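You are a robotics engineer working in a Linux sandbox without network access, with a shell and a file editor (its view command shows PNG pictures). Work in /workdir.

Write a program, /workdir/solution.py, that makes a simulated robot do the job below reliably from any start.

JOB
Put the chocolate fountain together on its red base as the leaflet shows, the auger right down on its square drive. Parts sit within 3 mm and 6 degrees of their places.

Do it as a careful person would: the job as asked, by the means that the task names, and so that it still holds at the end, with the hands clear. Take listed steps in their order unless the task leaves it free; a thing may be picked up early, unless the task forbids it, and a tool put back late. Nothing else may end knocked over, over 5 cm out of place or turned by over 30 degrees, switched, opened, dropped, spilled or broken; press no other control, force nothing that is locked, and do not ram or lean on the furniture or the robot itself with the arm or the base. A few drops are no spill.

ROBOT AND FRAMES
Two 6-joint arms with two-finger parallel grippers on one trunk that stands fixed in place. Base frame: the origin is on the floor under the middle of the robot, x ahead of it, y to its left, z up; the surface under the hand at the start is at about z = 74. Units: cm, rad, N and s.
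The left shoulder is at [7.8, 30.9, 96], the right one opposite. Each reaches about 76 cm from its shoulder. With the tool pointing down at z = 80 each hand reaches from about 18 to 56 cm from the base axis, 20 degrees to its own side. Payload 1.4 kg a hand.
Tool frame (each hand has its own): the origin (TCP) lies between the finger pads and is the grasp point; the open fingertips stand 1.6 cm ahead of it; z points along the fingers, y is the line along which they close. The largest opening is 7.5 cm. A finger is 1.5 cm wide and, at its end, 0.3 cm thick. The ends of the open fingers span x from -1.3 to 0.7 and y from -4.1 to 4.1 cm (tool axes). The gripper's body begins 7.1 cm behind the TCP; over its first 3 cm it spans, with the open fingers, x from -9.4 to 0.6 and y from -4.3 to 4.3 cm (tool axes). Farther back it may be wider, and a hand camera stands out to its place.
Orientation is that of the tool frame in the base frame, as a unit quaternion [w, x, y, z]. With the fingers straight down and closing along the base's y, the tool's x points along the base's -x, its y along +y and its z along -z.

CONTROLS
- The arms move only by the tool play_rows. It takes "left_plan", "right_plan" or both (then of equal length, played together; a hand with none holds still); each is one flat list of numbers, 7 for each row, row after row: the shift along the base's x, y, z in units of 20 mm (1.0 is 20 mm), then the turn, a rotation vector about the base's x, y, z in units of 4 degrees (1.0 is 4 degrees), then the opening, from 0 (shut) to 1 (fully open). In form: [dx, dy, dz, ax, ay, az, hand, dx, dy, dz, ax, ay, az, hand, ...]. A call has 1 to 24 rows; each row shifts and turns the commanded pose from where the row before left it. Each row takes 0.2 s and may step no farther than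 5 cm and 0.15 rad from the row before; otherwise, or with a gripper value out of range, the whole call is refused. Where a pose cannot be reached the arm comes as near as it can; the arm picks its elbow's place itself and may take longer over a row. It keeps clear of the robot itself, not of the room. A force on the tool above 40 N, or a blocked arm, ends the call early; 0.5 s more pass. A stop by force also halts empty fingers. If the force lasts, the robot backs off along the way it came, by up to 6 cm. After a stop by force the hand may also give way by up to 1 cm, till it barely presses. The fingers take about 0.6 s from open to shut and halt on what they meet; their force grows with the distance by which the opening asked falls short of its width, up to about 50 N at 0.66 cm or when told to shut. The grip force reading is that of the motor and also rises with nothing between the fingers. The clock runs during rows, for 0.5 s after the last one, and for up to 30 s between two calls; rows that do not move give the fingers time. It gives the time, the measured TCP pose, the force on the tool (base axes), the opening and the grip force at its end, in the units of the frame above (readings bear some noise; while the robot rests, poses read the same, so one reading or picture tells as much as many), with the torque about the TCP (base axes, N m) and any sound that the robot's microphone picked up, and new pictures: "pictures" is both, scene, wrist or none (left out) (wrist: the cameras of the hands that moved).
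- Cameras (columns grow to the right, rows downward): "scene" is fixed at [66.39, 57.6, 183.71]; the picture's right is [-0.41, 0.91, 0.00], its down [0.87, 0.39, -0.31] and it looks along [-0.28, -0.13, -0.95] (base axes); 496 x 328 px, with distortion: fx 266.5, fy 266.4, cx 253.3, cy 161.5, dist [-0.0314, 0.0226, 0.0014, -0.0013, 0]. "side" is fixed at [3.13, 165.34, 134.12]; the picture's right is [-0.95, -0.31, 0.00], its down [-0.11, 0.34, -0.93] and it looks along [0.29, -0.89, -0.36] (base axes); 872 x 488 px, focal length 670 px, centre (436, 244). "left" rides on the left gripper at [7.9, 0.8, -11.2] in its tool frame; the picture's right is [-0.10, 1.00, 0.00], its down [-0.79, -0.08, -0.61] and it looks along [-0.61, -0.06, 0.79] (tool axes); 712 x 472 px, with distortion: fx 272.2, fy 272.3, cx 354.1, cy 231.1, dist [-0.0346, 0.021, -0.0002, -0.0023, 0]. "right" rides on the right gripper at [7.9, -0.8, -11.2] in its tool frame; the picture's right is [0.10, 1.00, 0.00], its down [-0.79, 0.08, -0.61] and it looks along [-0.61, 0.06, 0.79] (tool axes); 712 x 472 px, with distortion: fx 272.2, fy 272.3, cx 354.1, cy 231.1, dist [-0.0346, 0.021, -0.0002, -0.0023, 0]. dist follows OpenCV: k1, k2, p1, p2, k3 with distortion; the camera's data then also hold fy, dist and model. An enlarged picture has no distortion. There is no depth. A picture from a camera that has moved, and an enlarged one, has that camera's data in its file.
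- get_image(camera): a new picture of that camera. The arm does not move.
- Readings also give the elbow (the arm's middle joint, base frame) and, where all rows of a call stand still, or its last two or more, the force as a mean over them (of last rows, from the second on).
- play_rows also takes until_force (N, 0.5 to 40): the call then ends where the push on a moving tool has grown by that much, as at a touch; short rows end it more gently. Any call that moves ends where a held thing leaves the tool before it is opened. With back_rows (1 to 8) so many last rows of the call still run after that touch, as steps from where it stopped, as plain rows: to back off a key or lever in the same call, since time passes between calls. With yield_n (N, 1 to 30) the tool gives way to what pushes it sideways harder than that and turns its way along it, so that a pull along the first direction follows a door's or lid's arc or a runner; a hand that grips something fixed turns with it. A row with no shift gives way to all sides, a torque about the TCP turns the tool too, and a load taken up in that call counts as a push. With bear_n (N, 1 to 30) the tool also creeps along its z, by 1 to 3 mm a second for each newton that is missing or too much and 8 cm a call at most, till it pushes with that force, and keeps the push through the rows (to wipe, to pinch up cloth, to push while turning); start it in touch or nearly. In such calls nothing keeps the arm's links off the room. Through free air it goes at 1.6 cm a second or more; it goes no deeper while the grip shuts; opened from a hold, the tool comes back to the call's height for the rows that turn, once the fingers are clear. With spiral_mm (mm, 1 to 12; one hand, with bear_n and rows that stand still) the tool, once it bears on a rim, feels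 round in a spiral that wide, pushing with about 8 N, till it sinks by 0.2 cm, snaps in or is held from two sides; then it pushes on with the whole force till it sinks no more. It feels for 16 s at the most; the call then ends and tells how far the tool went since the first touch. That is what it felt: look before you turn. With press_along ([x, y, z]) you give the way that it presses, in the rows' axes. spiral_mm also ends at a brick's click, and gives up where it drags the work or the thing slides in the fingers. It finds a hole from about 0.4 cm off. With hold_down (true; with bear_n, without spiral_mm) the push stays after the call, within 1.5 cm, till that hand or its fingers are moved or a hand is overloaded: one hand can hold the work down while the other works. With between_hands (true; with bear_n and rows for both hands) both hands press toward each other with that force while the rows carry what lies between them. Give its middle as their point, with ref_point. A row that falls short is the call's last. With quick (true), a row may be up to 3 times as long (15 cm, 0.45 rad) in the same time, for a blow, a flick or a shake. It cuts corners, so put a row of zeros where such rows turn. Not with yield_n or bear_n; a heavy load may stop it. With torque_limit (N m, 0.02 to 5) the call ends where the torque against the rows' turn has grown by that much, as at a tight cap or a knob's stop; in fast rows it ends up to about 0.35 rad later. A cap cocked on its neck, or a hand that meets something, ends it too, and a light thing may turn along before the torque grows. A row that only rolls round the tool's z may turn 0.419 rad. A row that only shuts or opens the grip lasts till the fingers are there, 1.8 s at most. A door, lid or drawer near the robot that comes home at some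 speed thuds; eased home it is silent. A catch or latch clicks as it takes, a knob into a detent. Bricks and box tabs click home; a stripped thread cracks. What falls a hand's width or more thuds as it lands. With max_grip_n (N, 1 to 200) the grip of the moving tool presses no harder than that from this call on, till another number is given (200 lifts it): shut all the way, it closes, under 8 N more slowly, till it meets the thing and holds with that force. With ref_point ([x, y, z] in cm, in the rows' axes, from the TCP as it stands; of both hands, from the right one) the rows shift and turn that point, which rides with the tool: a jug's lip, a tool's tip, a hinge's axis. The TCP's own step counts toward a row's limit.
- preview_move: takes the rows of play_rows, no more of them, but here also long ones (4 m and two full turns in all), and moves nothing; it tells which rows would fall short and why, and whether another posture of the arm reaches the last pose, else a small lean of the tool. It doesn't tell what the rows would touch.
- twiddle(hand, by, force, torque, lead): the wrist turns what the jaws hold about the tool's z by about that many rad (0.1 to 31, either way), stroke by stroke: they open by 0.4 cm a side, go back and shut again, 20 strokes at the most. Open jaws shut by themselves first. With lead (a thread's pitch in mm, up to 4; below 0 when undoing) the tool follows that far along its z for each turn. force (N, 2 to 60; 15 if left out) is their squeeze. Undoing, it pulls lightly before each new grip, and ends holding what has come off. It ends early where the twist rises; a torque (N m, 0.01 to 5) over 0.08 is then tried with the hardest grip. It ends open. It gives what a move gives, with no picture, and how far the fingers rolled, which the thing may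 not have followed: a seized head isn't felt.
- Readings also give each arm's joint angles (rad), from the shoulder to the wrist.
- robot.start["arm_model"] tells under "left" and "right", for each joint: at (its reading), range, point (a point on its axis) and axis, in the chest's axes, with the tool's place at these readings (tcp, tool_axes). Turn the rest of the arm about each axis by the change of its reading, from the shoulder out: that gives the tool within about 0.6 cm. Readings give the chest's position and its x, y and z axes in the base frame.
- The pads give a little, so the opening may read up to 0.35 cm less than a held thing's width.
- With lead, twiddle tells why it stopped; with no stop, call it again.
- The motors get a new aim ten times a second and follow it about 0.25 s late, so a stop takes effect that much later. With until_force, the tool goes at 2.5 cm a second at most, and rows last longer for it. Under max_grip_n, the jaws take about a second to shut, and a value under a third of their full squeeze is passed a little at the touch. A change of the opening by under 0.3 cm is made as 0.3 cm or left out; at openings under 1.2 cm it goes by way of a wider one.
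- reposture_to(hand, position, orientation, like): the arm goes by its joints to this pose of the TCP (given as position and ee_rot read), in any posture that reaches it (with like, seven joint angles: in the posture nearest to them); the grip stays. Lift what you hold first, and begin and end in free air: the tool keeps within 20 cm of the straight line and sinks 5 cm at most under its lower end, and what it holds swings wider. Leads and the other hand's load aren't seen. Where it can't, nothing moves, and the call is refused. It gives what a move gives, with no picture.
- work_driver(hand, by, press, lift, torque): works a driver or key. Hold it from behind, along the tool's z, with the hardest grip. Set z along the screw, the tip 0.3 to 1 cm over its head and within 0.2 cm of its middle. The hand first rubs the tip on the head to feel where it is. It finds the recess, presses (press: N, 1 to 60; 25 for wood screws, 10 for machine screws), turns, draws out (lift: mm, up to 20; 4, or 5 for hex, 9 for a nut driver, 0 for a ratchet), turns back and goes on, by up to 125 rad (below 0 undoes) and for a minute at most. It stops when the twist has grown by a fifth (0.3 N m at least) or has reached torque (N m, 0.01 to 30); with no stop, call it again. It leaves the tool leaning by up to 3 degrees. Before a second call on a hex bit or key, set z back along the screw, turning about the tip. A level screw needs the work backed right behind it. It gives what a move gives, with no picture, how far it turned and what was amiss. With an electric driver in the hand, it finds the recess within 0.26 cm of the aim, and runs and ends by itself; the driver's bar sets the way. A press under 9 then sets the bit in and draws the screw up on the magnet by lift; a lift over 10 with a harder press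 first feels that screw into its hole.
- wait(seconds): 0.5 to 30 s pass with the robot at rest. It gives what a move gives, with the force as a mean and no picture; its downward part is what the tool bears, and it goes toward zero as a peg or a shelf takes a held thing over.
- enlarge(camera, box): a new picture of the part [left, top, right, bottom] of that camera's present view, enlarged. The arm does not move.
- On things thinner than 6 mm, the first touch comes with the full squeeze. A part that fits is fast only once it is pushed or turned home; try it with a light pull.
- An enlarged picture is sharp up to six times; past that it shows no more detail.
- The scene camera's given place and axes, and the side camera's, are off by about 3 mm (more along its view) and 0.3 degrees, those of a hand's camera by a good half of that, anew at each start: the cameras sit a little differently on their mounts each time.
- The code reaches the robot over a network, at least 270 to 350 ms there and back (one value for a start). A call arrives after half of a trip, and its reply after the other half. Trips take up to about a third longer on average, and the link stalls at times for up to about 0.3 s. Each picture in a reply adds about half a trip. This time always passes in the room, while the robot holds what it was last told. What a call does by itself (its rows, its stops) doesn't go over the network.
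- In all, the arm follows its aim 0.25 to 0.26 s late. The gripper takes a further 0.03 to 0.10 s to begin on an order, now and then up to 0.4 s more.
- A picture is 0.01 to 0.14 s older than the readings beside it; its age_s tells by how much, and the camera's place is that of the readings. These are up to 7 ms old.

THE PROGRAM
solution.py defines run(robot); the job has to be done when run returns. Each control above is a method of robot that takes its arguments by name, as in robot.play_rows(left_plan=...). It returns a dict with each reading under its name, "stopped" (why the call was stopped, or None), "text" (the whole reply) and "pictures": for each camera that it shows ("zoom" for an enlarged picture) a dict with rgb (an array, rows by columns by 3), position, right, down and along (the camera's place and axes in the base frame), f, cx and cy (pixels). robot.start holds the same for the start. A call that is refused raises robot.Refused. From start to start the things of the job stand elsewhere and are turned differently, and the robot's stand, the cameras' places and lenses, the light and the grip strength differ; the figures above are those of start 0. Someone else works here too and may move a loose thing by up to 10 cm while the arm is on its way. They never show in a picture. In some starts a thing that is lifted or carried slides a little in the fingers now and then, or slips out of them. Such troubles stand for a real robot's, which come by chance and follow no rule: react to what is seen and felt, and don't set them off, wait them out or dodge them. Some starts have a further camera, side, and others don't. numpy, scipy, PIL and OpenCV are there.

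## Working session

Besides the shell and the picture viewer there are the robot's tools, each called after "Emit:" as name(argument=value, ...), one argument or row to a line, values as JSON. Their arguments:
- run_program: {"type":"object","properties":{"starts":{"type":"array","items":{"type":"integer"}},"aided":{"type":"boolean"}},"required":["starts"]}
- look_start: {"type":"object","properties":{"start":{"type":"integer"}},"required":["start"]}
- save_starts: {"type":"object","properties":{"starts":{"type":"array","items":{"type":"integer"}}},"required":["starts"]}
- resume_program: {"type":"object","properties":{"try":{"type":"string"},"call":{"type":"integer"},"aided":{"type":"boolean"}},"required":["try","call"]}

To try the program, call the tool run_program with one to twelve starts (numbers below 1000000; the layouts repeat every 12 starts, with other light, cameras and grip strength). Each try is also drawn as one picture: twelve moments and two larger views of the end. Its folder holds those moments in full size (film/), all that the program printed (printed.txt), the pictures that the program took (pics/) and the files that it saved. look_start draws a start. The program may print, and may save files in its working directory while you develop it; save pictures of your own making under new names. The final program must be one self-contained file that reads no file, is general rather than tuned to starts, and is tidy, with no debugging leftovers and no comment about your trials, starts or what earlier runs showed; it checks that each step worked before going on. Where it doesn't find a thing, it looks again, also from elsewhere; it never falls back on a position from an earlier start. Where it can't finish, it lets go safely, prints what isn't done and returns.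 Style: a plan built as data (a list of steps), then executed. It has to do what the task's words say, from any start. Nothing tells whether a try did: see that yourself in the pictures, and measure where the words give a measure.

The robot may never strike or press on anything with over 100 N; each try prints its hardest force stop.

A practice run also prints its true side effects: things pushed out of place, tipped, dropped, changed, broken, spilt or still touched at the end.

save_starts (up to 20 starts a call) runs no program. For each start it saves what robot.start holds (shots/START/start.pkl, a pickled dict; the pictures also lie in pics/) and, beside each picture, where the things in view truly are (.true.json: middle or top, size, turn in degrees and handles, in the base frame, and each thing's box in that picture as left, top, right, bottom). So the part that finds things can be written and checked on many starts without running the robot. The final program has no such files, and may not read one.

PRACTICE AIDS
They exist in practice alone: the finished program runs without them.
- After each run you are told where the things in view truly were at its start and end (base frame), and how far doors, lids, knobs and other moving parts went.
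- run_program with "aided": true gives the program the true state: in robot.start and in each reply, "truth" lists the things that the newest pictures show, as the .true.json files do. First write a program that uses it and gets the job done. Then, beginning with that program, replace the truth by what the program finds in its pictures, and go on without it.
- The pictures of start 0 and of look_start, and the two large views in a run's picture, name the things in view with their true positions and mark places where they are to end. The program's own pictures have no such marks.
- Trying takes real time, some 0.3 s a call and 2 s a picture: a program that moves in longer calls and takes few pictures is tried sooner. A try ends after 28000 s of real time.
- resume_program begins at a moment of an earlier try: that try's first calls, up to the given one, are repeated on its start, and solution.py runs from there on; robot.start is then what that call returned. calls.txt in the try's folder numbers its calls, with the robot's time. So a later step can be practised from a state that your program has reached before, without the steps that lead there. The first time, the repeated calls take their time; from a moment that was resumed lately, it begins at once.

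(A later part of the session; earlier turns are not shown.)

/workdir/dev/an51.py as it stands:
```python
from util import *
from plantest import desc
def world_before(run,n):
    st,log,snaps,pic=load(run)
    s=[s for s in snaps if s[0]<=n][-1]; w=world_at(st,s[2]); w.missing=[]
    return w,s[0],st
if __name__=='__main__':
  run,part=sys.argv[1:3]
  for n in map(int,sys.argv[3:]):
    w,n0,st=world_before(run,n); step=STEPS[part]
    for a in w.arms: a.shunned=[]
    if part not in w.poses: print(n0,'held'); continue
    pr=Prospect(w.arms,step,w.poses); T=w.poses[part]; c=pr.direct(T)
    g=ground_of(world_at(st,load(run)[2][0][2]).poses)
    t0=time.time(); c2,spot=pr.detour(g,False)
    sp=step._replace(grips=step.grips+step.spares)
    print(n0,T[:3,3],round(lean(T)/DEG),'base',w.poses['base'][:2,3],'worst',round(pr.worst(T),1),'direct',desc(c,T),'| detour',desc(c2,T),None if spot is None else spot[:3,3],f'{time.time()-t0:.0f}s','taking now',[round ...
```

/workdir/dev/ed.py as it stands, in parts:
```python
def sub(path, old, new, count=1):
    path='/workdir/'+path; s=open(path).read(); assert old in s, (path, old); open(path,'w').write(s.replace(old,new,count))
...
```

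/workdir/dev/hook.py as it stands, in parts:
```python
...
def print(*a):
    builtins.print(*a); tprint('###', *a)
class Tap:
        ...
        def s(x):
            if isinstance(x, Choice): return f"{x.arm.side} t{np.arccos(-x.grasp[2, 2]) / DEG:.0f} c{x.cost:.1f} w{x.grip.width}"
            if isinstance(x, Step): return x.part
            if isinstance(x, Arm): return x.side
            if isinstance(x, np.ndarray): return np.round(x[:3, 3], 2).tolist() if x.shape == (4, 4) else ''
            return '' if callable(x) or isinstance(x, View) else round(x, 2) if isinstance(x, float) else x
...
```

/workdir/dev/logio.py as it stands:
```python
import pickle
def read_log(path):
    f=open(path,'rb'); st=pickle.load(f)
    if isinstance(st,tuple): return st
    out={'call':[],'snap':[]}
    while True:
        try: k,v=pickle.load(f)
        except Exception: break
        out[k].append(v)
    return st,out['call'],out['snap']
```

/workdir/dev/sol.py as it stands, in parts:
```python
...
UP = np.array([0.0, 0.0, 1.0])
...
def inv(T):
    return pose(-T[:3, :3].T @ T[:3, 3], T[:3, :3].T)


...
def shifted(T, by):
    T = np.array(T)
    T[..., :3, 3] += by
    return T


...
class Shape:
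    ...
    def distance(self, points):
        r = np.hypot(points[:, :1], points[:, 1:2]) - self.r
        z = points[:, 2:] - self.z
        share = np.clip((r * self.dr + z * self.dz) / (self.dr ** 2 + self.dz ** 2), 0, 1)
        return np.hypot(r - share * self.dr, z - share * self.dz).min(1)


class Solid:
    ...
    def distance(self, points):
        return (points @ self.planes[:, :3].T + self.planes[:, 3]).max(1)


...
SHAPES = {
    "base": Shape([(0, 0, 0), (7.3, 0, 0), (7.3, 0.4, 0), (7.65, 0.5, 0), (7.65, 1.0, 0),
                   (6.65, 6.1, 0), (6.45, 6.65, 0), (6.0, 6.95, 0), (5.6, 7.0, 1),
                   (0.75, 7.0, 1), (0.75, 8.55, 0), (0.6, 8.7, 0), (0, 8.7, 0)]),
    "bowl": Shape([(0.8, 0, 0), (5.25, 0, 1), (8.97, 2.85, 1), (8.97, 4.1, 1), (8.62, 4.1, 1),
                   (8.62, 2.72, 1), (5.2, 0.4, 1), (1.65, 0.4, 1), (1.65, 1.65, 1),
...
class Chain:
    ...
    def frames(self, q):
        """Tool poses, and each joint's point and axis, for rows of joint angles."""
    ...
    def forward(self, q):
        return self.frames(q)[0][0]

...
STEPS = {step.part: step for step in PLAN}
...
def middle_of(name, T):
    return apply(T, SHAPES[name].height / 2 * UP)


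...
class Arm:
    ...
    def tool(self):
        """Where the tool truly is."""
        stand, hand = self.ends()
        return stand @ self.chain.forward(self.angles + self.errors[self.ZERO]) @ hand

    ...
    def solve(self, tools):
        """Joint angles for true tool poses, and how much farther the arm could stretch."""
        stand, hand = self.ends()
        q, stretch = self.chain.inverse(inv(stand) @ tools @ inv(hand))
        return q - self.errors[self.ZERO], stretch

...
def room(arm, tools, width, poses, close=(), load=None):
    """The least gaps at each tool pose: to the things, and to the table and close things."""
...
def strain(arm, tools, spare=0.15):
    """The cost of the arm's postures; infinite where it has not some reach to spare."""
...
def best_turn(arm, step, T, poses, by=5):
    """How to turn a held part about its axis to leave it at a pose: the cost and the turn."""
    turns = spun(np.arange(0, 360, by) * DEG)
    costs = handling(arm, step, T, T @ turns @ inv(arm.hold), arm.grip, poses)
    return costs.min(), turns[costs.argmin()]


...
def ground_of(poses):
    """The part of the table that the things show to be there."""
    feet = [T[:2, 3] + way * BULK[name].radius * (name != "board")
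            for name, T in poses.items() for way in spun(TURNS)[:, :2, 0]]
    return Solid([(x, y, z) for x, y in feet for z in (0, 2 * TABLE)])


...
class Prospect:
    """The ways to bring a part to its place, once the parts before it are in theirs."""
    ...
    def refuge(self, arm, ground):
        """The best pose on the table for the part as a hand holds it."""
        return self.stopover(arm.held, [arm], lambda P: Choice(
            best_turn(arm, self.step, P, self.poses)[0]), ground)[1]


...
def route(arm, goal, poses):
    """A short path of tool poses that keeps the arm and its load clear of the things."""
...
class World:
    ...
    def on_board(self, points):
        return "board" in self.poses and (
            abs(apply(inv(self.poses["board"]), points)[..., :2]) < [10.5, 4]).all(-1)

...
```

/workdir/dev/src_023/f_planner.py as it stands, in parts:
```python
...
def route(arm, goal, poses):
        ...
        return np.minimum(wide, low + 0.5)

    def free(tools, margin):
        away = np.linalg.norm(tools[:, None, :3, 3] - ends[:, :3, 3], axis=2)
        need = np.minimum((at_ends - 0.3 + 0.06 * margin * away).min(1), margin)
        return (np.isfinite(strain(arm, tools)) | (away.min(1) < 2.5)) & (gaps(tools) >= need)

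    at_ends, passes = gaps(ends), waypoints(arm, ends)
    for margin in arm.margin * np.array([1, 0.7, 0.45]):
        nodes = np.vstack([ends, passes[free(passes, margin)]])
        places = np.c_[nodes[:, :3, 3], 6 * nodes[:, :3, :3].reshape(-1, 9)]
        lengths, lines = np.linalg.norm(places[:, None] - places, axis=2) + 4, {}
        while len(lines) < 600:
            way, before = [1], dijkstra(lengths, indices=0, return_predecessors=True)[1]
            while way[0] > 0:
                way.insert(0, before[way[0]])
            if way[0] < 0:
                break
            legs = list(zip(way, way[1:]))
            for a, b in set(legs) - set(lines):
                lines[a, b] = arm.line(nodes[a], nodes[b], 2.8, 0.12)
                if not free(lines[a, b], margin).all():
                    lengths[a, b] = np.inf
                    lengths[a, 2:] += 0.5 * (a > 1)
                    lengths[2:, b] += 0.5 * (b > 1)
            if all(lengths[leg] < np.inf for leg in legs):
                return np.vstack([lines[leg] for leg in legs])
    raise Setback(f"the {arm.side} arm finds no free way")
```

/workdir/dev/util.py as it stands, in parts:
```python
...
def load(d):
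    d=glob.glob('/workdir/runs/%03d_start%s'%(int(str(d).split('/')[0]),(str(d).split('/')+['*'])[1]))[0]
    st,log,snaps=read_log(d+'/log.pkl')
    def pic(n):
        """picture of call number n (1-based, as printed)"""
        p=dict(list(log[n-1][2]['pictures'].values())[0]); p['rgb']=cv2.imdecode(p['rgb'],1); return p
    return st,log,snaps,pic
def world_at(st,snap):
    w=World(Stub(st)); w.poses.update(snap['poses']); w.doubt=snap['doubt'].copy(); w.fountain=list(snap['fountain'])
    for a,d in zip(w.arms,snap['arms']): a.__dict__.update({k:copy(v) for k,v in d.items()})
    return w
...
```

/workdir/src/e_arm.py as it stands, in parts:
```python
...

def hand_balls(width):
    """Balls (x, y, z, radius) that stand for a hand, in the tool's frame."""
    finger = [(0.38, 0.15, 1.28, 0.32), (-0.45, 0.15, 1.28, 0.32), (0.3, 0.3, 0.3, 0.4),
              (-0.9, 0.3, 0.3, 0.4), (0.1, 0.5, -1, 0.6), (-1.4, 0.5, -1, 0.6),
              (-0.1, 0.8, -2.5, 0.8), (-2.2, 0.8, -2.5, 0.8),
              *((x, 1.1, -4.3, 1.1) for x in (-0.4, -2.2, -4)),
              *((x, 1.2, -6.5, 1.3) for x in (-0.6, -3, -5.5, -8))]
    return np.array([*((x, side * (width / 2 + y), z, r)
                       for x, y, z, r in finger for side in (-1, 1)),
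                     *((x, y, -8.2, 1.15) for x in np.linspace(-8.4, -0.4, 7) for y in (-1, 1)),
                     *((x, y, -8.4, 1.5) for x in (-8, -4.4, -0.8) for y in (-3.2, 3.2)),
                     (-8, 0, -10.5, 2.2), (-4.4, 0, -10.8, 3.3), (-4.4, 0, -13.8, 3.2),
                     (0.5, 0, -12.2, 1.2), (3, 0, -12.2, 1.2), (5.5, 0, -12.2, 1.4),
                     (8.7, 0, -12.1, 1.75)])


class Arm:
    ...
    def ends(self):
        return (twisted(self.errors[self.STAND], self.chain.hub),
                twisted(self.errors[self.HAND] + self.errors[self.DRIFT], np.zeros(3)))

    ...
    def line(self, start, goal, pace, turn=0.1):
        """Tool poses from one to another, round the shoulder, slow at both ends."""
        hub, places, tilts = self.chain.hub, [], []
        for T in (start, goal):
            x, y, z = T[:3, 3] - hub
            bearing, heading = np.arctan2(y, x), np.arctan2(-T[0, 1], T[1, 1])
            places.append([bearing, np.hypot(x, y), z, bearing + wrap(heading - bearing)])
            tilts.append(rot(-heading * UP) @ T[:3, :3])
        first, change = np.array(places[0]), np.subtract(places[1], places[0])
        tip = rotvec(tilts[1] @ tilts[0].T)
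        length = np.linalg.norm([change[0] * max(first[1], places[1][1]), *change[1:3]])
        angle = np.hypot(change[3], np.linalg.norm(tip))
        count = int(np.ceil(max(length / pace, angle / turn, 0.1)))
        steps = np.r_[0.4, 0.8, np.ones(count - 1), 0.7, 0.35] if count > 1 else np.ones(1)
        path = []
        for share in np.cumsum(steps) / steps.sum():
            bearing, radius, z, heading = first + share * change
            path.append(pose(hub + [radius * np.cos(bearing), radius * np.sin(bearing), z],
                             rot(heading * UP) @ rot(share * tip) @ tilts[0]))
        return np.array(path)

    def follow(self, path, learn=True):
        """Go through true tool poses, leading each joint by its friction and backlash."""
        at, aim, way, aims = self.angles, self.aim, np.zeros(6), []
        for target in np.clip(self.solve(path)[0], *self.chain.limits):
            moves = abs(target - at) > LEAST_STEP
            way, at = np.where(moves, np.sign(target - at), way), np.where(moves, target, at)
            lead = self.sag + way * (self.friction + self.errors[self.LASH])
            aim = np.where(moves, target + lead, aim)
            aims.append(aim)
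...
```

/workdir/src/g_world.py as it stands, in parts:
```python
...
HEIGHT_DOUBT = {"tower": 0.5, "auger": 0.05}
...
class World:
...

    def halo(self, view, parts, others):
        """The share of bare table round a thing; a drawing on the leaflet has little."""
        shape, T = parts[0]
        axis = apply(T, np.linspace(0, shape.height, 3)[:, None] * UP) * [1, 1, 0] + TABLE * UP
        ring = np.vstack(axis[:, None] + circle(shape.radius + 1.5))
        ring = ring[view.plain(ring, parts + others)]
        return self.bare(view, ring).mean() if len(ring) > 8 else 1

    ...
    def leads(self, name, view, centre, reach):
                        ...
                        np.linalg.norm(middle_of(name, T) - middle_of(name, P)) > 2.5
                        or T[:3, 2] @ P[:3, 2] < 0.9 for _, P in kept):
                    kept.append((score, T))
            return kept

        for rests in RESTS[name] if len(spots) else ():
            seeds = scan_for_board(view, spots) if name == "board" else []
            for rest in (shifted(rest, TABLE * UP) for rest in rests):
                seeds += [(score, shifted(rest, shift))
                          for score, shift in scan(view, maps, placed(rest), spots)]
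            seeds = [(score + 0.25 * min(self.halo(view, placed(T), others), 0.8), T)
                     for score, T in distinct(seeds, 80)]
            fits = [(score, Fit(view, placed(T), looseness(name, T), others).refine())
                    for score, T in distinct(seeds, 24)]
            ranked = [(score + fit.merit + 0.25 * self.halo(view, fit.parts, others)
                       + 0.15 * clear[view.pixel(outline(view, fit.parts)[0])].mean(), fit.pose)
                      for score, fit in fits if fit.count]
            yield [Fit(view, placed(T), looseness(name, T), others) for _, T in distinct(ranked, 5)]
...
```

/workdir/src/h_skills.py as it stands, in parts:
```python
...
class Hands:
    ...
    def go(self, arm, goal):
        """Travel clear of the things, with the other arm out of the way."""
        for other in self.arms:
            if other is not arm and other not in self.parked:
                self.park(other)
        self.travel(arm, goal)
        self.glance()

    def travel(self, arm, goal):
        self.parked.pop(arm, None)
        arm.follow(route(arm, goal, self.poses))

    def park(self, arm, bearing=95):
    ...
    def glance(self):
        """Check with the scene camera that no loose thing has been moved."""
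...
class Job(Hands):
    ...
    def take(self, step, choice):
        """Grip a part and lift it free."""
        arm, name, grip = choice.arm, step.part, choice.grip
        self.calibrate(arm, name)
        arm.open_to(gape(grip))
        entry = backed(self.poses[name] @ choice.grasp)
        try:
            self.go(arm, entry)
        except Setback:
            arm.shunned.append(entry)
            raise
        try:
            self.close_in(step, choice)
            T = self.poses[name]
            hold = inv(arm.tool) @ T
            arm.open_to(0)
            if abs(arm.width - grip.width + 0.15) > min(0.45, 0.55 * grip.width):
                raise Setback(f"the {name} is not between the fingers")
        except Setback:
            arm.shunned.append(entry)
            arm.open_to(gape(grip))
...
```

```bash
cd /workdir; cat > dev/an71.py <<'E'
from util import *
from an51 import world_before
import sol
st,log,snaps,pic=load('26/129')
w,n0,st=world_before('26/129',125); print(n0)
a=w.arms[0]; a.grip=STEPS['crown'].spares[1]; print(a.load,a.tool[:3,3],a.q,a.margin)
g=ground_of(world_at(st,snaps[0][2]).poses)
spot=Prospect(w.arms,STEPS['crown'],w.poses).refuge(a,g); print(spot)
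cost,turn=best_turn(a,STEPS['crown'],spot,w.poses); goal=shifted(spot@turn,2.6*UP)@inv(a.hold); print(cost,goal,a.solve(goal[None]),a.tool)
line=a.line(a.tool,goal,2.8,.12); q,s=a.solve(line); print(np.c_[q,s,strain(a,line),room(a,line,a.width,w.poses,load=a.burden).T]); print(a.chain.limits)
try: print(len(route(a,goal,w.poses)))
except Setback as e: print(e)
E
cd dev; python3 an71.py; cat ../src/d_chain.py
```

```text
123
crown [53.67 74.43 78.58] [-0.76  1.11  1.19 -0.13  1.51 -0.11] 2.0
[[ 0.2   0.5   0.84 42.86]
 [-0.12  0.87 -0.49 66.66]
 [-0.97  0.    0.23 76.  ]
 [ 0.    0.    0.    1.  ]]
1.3024545944662356 [[ 0.58 -0.5   0.64 42.74]
 [-0.34 -0.87 -0.37 66.73]
 [ 0.74  0.   -0.68 79.64]
 [ 0.    0.    0.    1.  ]] (array([[-1.09,  1.24,  0.95,  0.98,  0.74,  1.45]]), array([3.27])) [[-0.43 -0.64  0.64 53.67]
 [-0.36  0.77  0.53 74.43]
 [-0.83 -0.   -0.56 78.58]
 [ 0.    0.    0.    1.  ]]
[[-0.76  1.11  1.17 -0.08  1.55 -0.08  5.5   0.25  4.7   1.77]
 [-0.75  1.12  1.11  0.04  1.61 -0.03  4.8   0.27  4.7   1.59]
 [-0.74  1.14  1.    0.2   1.67  0.03  3.74  0.33  4.7   1.37]
 [-0.73  1.19  0.86  0.38  1.72  0.11  2.52  0.45  4.44  1.18]
 [-0.73  1.27  0.67  0.58  1.76  0.19  1.18  0.86  3.67  1.  ]
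 [-0.73  1.46  0.24  0.91  1.78  0.28 -0.2    inf  3.33  0.85]
 [-0.73  1.45  0.24  1.01  1.79  0.36 -1.59   inf  3.27  0.72]
 [-0.74  1.44  0.24  1.1   1.78  0.45 -2.91   inf  3.59  0.62]
 [-0.75  1.44  0.24  1.18  1.77  0.53 -4.12   inf  4.23  0.54]
 [-0.77  1.44  0.24  1.26  1.74  0.61 -5.18   inf  4.7   0.48]
 [-0.78  1.44  0.24  1.33  1.7   0.69 -6.06   inf  4.7   0.45]
 [-0.8   1.44  0.24  1.39  1.65  0.75 -6.73   inf  4.7   0.45]
 [-0.82  1.45  0.24  1.44  1.59  0.82 -7.18   inf  4.7   0.48]
 [-0.85  1.45  0.24  1.48  1.53  0.88 -7.39   inf  4.7   0.53]
 [-0.87  1.46  0.24  1.51  1.46  0.93 -7.37   inf  4.7   0.62]
 [-0.9   1.47  0.24  1.53  1.39  0.99 -7.11   inf  4.7   0.72]
 [-0.92  1.48  0.24  1.55  1.32  1.04 -6.61   inf  4.7   0.86]
 [-0.95  1.49  0.24  1.56  1.24  1.09 -5.88   inf  4.42  1.02]
 [-0.97  1.5   0.24  1.55  1.16  1.14 -4.92   inf  4.08  1.21]
 [-1.    1.52  0.24  1.54  1.08  1.19 -3.74   inf  3.71  1.42]
 [-1.02  1.53  0.24  1.52  1.    1.24 -2.34   inf  3.29  1.65]
 [-1.04  1.55  0.24  1.48  0.91  1.3  -0.72   inf  2.82  1.91]
 [-1.07  1.36  0.65  1.22  0.83  1.36  1.11  1.74  4.7   2.19]
 [-1.08  1.28  0.86  1.06  0.77  1.42  2.52  1.31  4.7   2.4 ]
 [-1.09  1.24  0.95  0.98  0.74  1.45  3.27  1.26  4.7   2.5 ]]
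[[-2.58 -1.54  0.03 -1.54  0.03 -2.06]
 [ 3.02  2.06  3.05  1.54  3.11  2.06]]
the left arm finds no free way


# -------------------------------------------------------------- kinematics

JOINTS = [0, 1, 3, 4, 5, 6]


def turn_about(axis, angles):
    return Rotation.from_rotvec(np.multiply.outer(angles, np.eye(3)[axis])).as_matrix()


class Chain:
    """An arm's nominal geometry: a yaw, three pitches, a wrist yaw and a roll."""

    STRAIGHT = np.array([0, 0, np.pi / 2, 0, np.pi / 2, 0])

    def __init__(self, start, side):
        model = start["arm_model"][side]
        at, points, axes = (np.array(model[k], float)[JOINTS] for k in ("at", "point", "axis"))
        self.limits = np.array(model["range"], float)[JOINTS].T
        link = pose(start["chest position"], np.array(start["chest axes"]).T)
        for i in range(6):
            step = about(points[i], rot(unit(axes[i]) * (self.STRAIGHT[i] - at[i])))
            points[i], axes[i] = apply(link, points[i]), link[:3, :3] @ axes[i]
            link = link @ step
        tool = link @ pose(model["tcp"], np.array(model["tool_axes"]).T)
        wrist = np.array([points[4, 0], points[0, 1], points[5, 2]])
        self.signs = np.sign(axes[np.arange(6), [2, 1, 1, 1, 2, 0]])
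        self.hub = np.array([*points[0, :2], points[1, 2]])
        self.links = np.diff([self.hub, *points[1:4], wrist], axis=0) * [1, 0, 1]
        self.square = np.round(tool[:3, :3])
        self.grip = self.square.T @ (tool[:3, 3] - wrist)

    def frames(self, q):
        """Tool poses, and each joint's point and axis, for rows of joint angles."""
        a = (np.atleast_2d(q) - self.STRAIGHT) * self.signs
        R = turn_about(2, a[:, 0])
        points, axes = [np.tile(self.hub, (len(a), 1))], [R[:, :, 2]]
        for i, axis in zip((1, 2, 3, 4), (1, 1, 1, 2)):
            points.append(points[-1] + R @ self.links[i - 1])
            axes.append(R[:, :, axis])
            R = R @ turn_about(axis, a[:, i])
        points.append(points[-1])
        axes.append(R[:, :, 0])
        R = R @ turn_about(0, a[:, 5]) @ self.square
        T = np.tile(np.eye(4), (len(a), 1, 1))
        T[:, :3, :3], T[:, :3, 3] = R, points[-1] + R @ self.grip
        return T, np.stack(points, 1), np.stack(axes, 1) * self.signs[:, None]

    def forward(self, q):
        return self.frames(q)[0][0]

    def jacobian(self, q):
        T, points, axes = (part[0] for part in self.frames(q))
        return np.vstack([np.cross(axes, T[:3, 3] - points).T, axes.T])

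    def inverse(self, T):
        """Joint angles for rows of tool poses, and by how much the arm could stretch more."""
        T = np.reshape(T, (-1, 4, 4))
        wrist = T[:, :3, 3] - T[:, :3, :3] @ self.grip - self.hub
        swivel = np.arctan2(wrist[:, 1], wrist[:, 0])
        M = turn_about(2, -swivel) @ T[:, :3, :3] @ self.square.T
        pitch, side = np.arctan2(-M[:, 2, 0], M[:, 0, 0]), np.arcsin(np.clip(M[:, 1, 0], -1, 1))
        roll = np.arctan2(-M[:, 1, 2], M[:, 1, 1])
        shoulder, upper, fore, hand = self.links[:, 0] - 1j * self.links[:, 2]
        span = (np.hypot(wrist[:, 0], wrist[:, 1]) - 1j * wrist[:, 2]
                - shoulder - hand * np.exp(1j * pitch))
        cosine = (abs(span) ** 2 + abs(upper) ** 2 - abs(fore) ** 2) / (2 * abs(span) * abs(upper))
        lift = np.angle(span / upper) - np.arccos(np.clip(cosine, -1, 1))
        bend = np.angle((span - upper * np.exp(1j * lift)) / fore)
        a = wrap(np.c_[swivel, lift, bend - lift, pitch - bend, side, roll])
        return a * self.signs + self.STRAIGHT, abs(upper) + abs(fore) - abs(span)


def tool_axes(heading, tilt):
    """Fingers down, then tipped toward the heading; the camera sits on the other side."""
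    return rot(heading * UP) @ rot([0, -tilt, 0]) @ np.diag([-1.0, 1, -1])
```

```bash
cd /workdir; cat dev/plantest.py; cat dev/mc.py | head -80; grep -v "carry\|glance" runs/026_start120/trace.txt | cut -c1-230 | sed -n '/INJECTED drop crown/,$p' | head -14
```

```text
from util import *
import sys
def layout(i):
    s=start_of(i); P=true_things(s['truth'])
    if 'tower' not in P: P['tower']=pose([33.1,-24.3,76.2],rot([0,0,-72*DEG])@rot([0,94.4*DEG,0]))@pose([0,0,-7.7])
    return s,P
def desc(c,T):
    if c.arm is None or c.cost==np.inf: return 'NONE'
    G=T@c.grasp; b=np.arctan2(*(G[:2,3]-c.arm.chain.hub[:2])[::-1])
    return f"{c.arm.side[0]} t{np.arccos(-c.grasp[2,2])/DEG:.0f} w{c.grip.width} h{wrap(np.arctan2(-G[0,1],G[1,1])-b)/DEG:.0f} c{c.cost:.1f}"
class J: pass
def simulate(s,P,first=0,last=7,ground=None,event=None):
    j=J(); j.arms=[Arm(Stub(s),x) for x in('left','right')]; j.world=J(); j.world.ground=ground or ground_of(P); j.poses=P; out=[]; ok=True
    for k,step in list(enumerate(PLAN))[first:last]:
        for rep in range(2):
            for st,c,spot in detours(j,PLAN[k:last] if not event else PLAN[k:last][:7 if k<2 else 2]):
                out.append(f"[stage {st.part} {desc(c,P[st.part])} -> {spot[:2,3].round()} lean {lean(spot)/DEG:.0f}]"); P[st.part]=spot
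            if not (event and rep==0 and event(step.part,P,out)): break
        c=Prospect(j.arms,step,P).direct(P[step.part]); ok&=c.cost<np.inf
        out.append(f"{step.part}: {desc(c,P[step.part])}")
        P[step.part]=seat_of(step,P)
        if not ok: break
    return ok,out
def one(i):
    t0=time.time(); s,P=layout(i); ok,out=simulate(s,P)
    return f'{i} {time.time()-t0:.0f}s '+' | '.join(out)
if __name__=='__main__':
    from multiprocessing import Pool
    with Pool(2) as p:
        for r in p.imap(one,map(int,sys.argv[1:])): print(r,flush=True)
from plantest import *
from multiprocessing import Pool
def clear_of(name,T,P):
    sh=SHAPES[name]; pts=apply(T,np.vstack([circle(r,24)+z*UP for r,z in zip(BULK[name].r,BULK[name].z)]+[circle(BULK[name].radius*.9,24)+z*UP for z in np.linspace(0,sh.height,6)*(name in SIDE)]) if name!='base' else np.vstack([circle(7.7,36)+z*UP for z in (0,1,3)]))
    return all((SHAPES[n] if n=='base' else BULK[n]).distance(apply(inv(Q),pts)).min()>.2 and np.hypot(*(middle_of(n,Q)-middle_of(name,T))[:2])>3 for n,Q in P.items() if n!=name and not (n=='board' and T[2,3]>74.5 and lean(T)<.5))
def case(arg):
    kind,name,seed=arg; rng=np.random.default_rng(seed); i=seed%12; s,P=layout(i); g=ground_of(P); info=[]
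    def event(part,P,out):
        if part!=('bowl' if name=='base' else name): return False
        T0=P[name]
        for _ in range(300):
            a=rng.uniform(0,2*np.pi); d=rng.uniform(5,10)*np.array([np.cos(a),np.sin(a),0])
            if kind=='move': T=shifted(T0,d); T[2,3]=T0[2,3] if lean(T0)>.5 else 74
            else:
                R=lying(name,5)[rng.integers(72)]; T=shifted(R,(middle_of(name,T0)+d-middle_of(name,R))*[1,1,0]+74*UP)
            if g.distance(middle_of(name,T)[None]*[1,1,0]+74*UP)[0]<1 and T[0,3]>17 and clear_of(name,T,P): break
        else: return False
        P[name]=T; out.append(f'<{name} -> {T[:3,3].round(1)} {T[:3,2].round(1)}>'); return True
    ok,out=simulate(s,P,ground=g,event=event,last=7 if name=='base' else list(STEPS).index(name)+1)
    return arg,ok,out
if __name__=='__main__':
    N=int(sys.argv[1]); cases=[(k,n,seed) for k,n in [a.split(':') for a in sys.argv[2:]] for seed in range(N)]; tally={}
    with Pool(2) as p:
        for arg,ok,out in p.imap(case,cases):
            t=tally.setdefault(arg[:2],[0,0]); t[0]+=1; t[1]+=not ok
            if not ok: print(arg,arg[2]%12,' | '.join(o for o in out if o[0] in '<[' or 'NONE' in o),flush=True)
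    print(tally)
### INJECTED drop crown on bowl 49 [43.1, 77.8, 83.6]
### bowl: the crown is not where it was
park 49 t=87 left 95
park 51 t=94 right 95
  hunt 67 crown False 39.5s [(40, 66, 0.26), (37, 81, 0.15), (42, 83, 0.09), (47, 72, 0.13), (45, 75, 0.12), (41, 67, 0.31), (48, 68, 0.13), (45, 64, 0.12), (30, 89, 0.07), (33, 89, 0.07), (44, 63, 0.34), (40, 65, 0.25), (30, 68, 
  hunt 82 crown False 42.6s [(74, 59, 0.52), (70, 80, 0.35), (28, 33, 0.28), (33, 67, 0.27), (86, 51, 0.23), (70, 79, 0.34), (73, 45, 0.19), (73, 59, 0.57), (29, 30, 0.22), (27, 33, 0.31), (74, 44, 0.39), (81, 45, 0.43), (42, 61, 
park 82 t=94 left 135
park 83 t=121 right 135
  hunt 100 crown False 42.9s [(35, 65, 0.27), (35, 64, 0.24), (40, 66, 0.26), (40, 66, 0.34), (42, 83, 0.12), (39, 84, 0.09), (37, 81, 0.16), (38, 81, 0.37), (47, 72, 0.13), (43, 72, 0.34), (41, 68, 0.28), (42, 67, 0.29), (46, 66,
  hunt 115 crown True 45.3s [(74, 59, 0.51), (74, 59, 0.56), (70, 80, 0.38), (72, 80, 0.35), (35, 65, 0.27), (36, 64, 0.25), (86, 50, 0.25), (85, 51, 0.26), (29, 20, 0.27), (28, 20, 0.28), (70, 79, 0.31), (71, 79, 0.4), (73, 59, 0
take 115 t=124 bowl left t38 c1.5 w3.3
  look 121 l w5.51 [34.9, 71.8, 82.5] corr [-0.01, -0.09, 0.08] 0.24deg bowl:0.63/519
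  look 124 l w5.51 [35.4, 72.4, 78.5] corr [0.04, -0.06, -0.01] 0.07deg bowl:0.62/564
  look 127 l w5.51 [35.5, 72.6, 76.5] corr [-0.0, -0.0, 0.03] 0.05deg bowl:0.62/508
```

```bash
cd /workdir; cat > dev/an72.py <<'E'
from util import *
from collections import Counter
tot=Counter(); n_runs=0
for d in sorted(sum((glob.glob(f'/workdir/runs/{r}_start*') for r in sys.argv[1:]),[])):
    st,log,snaps=read_log(d+'/log.pkl'); n_runs+=1; pos={s:np.array(st[s+'_position']) for s in('left','right')}; dist={}; out=[]
    ground=ground_of(snaps[0][2]['poses'])
    for i,(name,k,r) in enumerate(log):
        S=[s for s in snaps if s[0]<=i]
        for j,side in enumerate(('left','right')):
            if side+'_plan' in k and S:
                rows=np.reshape(k[side+'_plan'],(-1,7)); sn=S[-1][2]; a=sn['arms'][j]
                if rows[-1,6]>0: dist[side]=0
                elif a['load']:
                    w=world_at(st,sn); arm=w.arms[j]; off=middle_of(a['load'],arm.held)-arm.chain.forward(arm.q)[:3,3]
                    path=pos[side]+off+2*np.cumsum(rows[:,:3],0); ds=2*np.linalg.norm(rows[:,:3],axis=1); s=dist[side]+np.cumsum(ds); dist[side]=s[-1]
                    r1=SHAPES[a['load']].radius; c=Counter()
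                    for p,x,sx in zip(path,ds,s):
                        if sx>15: break
                        kind='free'
                        for n,T in sn['poses'].items():
                            g=np.hypot(*(middle_of(n,T)-p)[:2])
                            if n in sn['fountain']:
                                if n=='bowl' and g<9: kind='fountain'
                            elif n=='bowl' and g<9: kind='inbowl'
                            elif n=='board':
                                if w.on_board(p) and kind=='free': kind='board'
                            elif n!='drive' and g<.8*(r1+SHAPES[n].radius) and kind=='free': kind='on '+n
                        if kind=='free' and ground.distance(np.array([[*p[:2],74]]))[0]>3: kind='off'
                        tot[a['load'],kind]+=x/15
                        if kind!='free': c[kind]+=x
                    if c: out.append((a['load'],{k:round(v) for k,v in c.items()}))
            if side+'_position' in r: pos[side]=np.array(r[side+'_position'])
    print(os.path.basename(d),int(d.split('start')[1])%12,out)
for k in sorted(tot): print(k,round(tot[k]/n_runs,3))
E
cd dev; python3 an72.py 024 025
```

```text
024_start100 4 [('auger', {'board': 10, 'off': 1}), ('tower', {'board': 13})]
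024_start101 5 [('auger', {'board': 15})]
024_start102 6 [('auger', {'board': 7, 'off': 1}), ('tower', {'board': 5}), ('small', {'on crown': 1})]
024_start103 7 [('auger', {'board': 14})]
024_start105 9 [('auger', {'board': 14}), ('tower', {'board': 13})]
024_start106 10 [('auger', {'board': 10}), ('middle', {'on crown': 2}), ('crown', {'board': 2})]
024_start107 11 [('crown', {'on small': 8}), ('auger', {'board': 15}), ('large', {'on crown': 4})]
024_start188 8 [('crown', {'on small': 2}), ('auger', {'board': 7}), ('large', {'on crown': 5})]
024_start96 0 [('auger', {'board': 14}), ('small', {'on crown': 7})]
024_start97 1 [('auger', {'board': 9})]
024_start98 2 [('auger', {'board': 7, 'off': 3}), ('tower', {'board': 13})]
024_start99 3 [('bowl', {'on crown': 5}), ('auger', {'board': 15})]
025_start108 0 [('auger', {'board': 13}), ('small', {'on crown': 7})]
025_start109 1 [('auger', {'board': 8})]
025_start110 2 [('auger', {'board': 7, 'off': 3}), ('tower', {'board': 13}), ('large', {'on crown': 4}), ('small', {'on crown': 6})]
025_start111 3 [('bowl', {'on crown': 2}), ('auger', {'board': 14})]
025_start112 4 [('auger', {'board': 9, 'off': 4}), ('tower', {'board': 13}), ('middle', {'off': 1})]
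025_start113 5 [('auger', {'board': 15}), ('large', {'on crown': 7})]
025_start114 6 [('auger', {'board': 7, 'off': 1}), ('tower', {'board': 1}), ('small', {'on crown': 9})]
025_start115 7 [('auger', {'board': 14})]
025_start117 9 [('auger', {'board': 14}), ('tower', {'board': 13})]
025_start118 10 [('auger', {'board': 10})]
025_start119 11 [('crown', {'on small': 7}), ('auger', {'board': 15}), ('large', {'on crown': 4})]
025_start200 8 [('auger', {'board': 7})]
('auger', 'board') 0.747
('auger', 'free') 0.163
('auger', 'off') 0.041
('bowl', 'free') 0.907
('bowl', 'on crown') 0.019
('crown', 'board') 0.007
('crown', 'free') 1.528
('crown', 'on small') 0.046
('large', 'free') 0.854
('large', 'on crown') 0.07
('middle', 'free') 0.899
('middle', 'off') 0.003
('middle', 'on crown') 0.006
('small', 'free') 0.898
('small', 'on crown') 0.081
('tower', 'board') 0.228
('tower', 'free') 0.744
```

```bash
cd /workdir; PYTHONPATH=dev python3 - <<'E'
from ed import *
sub('src/e_arm.py','''        count = int(np.ceil(max(length / pace, angle / turn, 0.1)))
        steps = np.r_[0.4, 0.8, np.ones(count - 1), 0.7, 0.35] if count > 1 else np.ones(1)
        path = []
        for share in np.cumsum(steps) / steps.sum():
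''','''        path = []
        for share in eased(max(length / pace, angle / turn)):
''')
sub('src/e_arm.py','''        return np.array(path)

    def follow(''','''        return np.array(path)

    def sweep(self, start, goal, turn=0.05):
        """Tool poses from one to another, with each joint turning evenly."""
        stand, hand = self.ends()
        first, last = self.solve(np.array([start, goal]))[0] + self.errors[self.ZERO]
        shares = eased(np.linalg.norm((last - first) * [1, 1, 1, 0.5, 0.5, 0.4]) / turn)
        return stand @ self.chain.frames(first + np.outer(shares, last - first))[0] @ hand

    def follow(''')
sub('src/e_arm.py','''def hand_balls(width):''','''def eased(count):
    """The shares of a way that is gone in about so many steps, slowly at both ends."""
    steps = np.r_[0.4, 0.8, np.ones(int(count)), 0.7, 0.35] if count > 1 else np.ones(1)
    return np.cumsum(steps) / steps.sum()


def hand_balls(width):''')
sub('src/e_arm.py','round the shoulder, slow at both ends."""','round the shoulder."""')
sub('src/f_planner.py','''    for margin in arm.margin * np.array([1, 0.7, 0.45]):
''','''    for leg_of, margin in product((partial(arm.line, pace=2.8, turn=0.12), arm.sweep),
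                                  arm.margin * np.array([1, 0.7, 0.45])):
''')
sub('src/f_planner.py','arm.line(nodes[a], nodes[b], 2.8, 0.12)','leg_of(nodes[a], nodes[b])')
sub('src/h_skills.py','''        self.travel(arm, goal)
        self.glance()
''','''        try:
            self.travel(arm, goal)
        except Setback:
            arm.shunned.append(goal)
            raise
        self.glance()
''')
sub('src/h_skills.py','''        try:
            self.go(arm, entry)
        except Setback:
            arm.shunned.append(entry)
            raise
''','''        self.go(arm, entry)
''')
sub('src/g_world.py','''                seeds += [(score, shifted(rest, shift))
''','''                seeds += [(score, self.borne(name, shifted(rest, shift)))
''')
sub('src/g_world.py','''    def halo(self''','''    def borne(self, name, T):
        """A pose on the table, raised if the board is under it."""
        return shifted(T, UP) if name not in HEIGHT_DOUBT and self.on_board(T[:3, 3]) else T

    def halo(self''')
E
python3 build.py dev/hook.py; cd dev; sed -i 's/^try: print(len(route(a,goal,w.poses)))/t0=time.time()\ntry: p=route(a,goal,w.poses); print(time.time()-t0); print(np.c_[a.solve(p)[0],p[:,:3,3]])/' an71.py; python3 an71.py | tail -50
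```

```text
 [-0.85  1.45  0.24  1.48  1.53  0.88 -7.39   inf  4.7   0.53]
 [-0.87  1.46  0.24  1.51  1.46  0.93 -7.37   inf  4.7   0.62]
 [-0.9   1.47  0.24  1.53  1.39  0.99 -7.11   inf  4.7   0.72]
 [-0.92  1.48  0.24  1.55  1.32  1.04 -6.61   inf  4.7   0.86]
 [-0.95  1.49  0.24  1.56  1.24  1.09 -5.88   inf  4.42  1.02]
 [-0.97  1.5   0.24  1.55  1.16  1.14 -4.92   inf  4.08  1.21]
 [-1.    1.52  0.24  1.54  1.08  1.19 -3.74   inf  3.71  1.42]
 [-1.02  1.53  0.24  1.52  1.    1.24 -2.34   inf  3.29  1.65]
 [-1.04  1.55  0.24  1.48  0.91  1.3  -0.72   inf  2.82  1.91]
 [-1.07  1.36  0.65  1.22  0.83  1.36  1.11  1.74  4.7   2.19]
 [-1.08  1.28  0.86  1.06  0.77  1.42  2.52  1.31  4.7   2.4 ]
 [-1.09  1.24  0.95  0.98  0.74  1.45  3.27  1.26  4.7   2.5 ]]
[[-2.58 -1.54  0.03 -1.54  0.03 -2.06]
 [ 3.02  2.06  3.05  1.54  3.11  2.06]]
9.182166576385498
[[-0.76  1.09  1.2  -0.11  1.51 -0.11 53.5  74.34 78.96]
 [-0.77  1.07  1.2  -0.08  1.51 -0.11 53.15 74.15 79.71]
 [-0.77  1.04  1.21 -0.03  1.51 -0.11 52.69 73.89 80.65]
 [-0.77  1.    1.22  0.01  1.51 -0.12 52.2  73.59 81.6 ]
 [-0.77  0.97  1.23  0.06  1.51 -0.12 51.68 73.26 82.54]
 [-0.77  0.94  1.23  0.1   1.5  -0.13 51.13 72.9  83.48]
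 [-0.78  0.91  1.24  0.15  1.5  -0.13 50.55 72.5  84.42]
 [-0.78  0.88  1.25  0.19  1.5  -0.14 49.94 72.08 85.35]
 [-0.78  0.84  1.26  0.24  1.5  -0.14 49.3  71.62 86.29]
 [-0.78  0.82  1.26  0.27  1.49 -0.14 48.84 71.28 86.94]
 [-0.78  0.81  1.27  0.29  1.49 -0.14 48.61 71.11 87.26]
 [-0.79  0.82  1.26  0.3   1.48 -0.12 48.5  70.95 86.87]
 [-0.8   0.83  1.25  0.32  1.45 -0.06 48.28 70.63 86.14]
 [-0.81  0.85  1.24  0.36  1.42  0.01 47.99 70.2  85.28]
 [-0.83  0.87  1.22  0.39  1.39  0.08 47.7  69.77 84.49]
 [-0.84  0.89  1.21  0.42  1.35  0.16 47.42 69.33 83.78]
 [-0.85  0.91  1.19  0.45  1.32  0.23 47.13 68.9  83.14]
 [-0.87  0.93  1.18  0.48  1.28  0.3  46.85 68.47 82.57]
 [-0.88  0.95  1.16  0.51  1.25  0.37 46.57 68.06 82.07]
 [-0.89  0.97  1.15  0.54  1.22  0.44 46.3  67.67 81.63]
 [-0.91  0.99  1.14  0.57  1.18  0.51 46.04 67.31 81.26]
 [-0.92  1.01  1.12  0.61  1.15  0.59 45.78 66.98 80.94]
 [-0.94  1.03  1.11  0.64  1.12  0.66 45.53 66.69 80.68]
 [-0.95  1.05  1.09  0.67  1.08  0.73 45.28 66.44 80.46]
 [-0.96  1.07  1.08  0.7   1.05  0.8  45.04 66.24 80.29]
 [-0.98  1.09  1.07  0.73  1.01  0.87 44.8  66.09 80.15]
 [-0.99  1.1   1.05  0.76  0.98  0.94 44.56 65.98 80.05]
 [-1.    1.12  1.04  0.79  0.95  1.02 44.32 65.93 79.96]
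 [-1.02  1.14  1.02  0.83  0.91  1.09 44.08 65.94 79.9 ]
 [-1.03  1.16  1.01  0.86  0.88  1.16 43.84 65.99 79.85]
 [-1.05  1.18  1.    0.89  0.85  1.23 43.58 66.1  79.8 ]
 [-1.06  1.2   0.98  0.92  0.81  1.3  43.32 66.26 79.75]
 [-1.07  1.22  0.97  0.95  0.78  1.37 43.04 66.47 79.7 ]
 [-1.08  1.24  0.96  0.97  0.76  1.42 42.84 66.64 79.66]
 [-1.09  1.24  0.95  0.98  0.74  1.45 42.74 66.73 79.64]]
```

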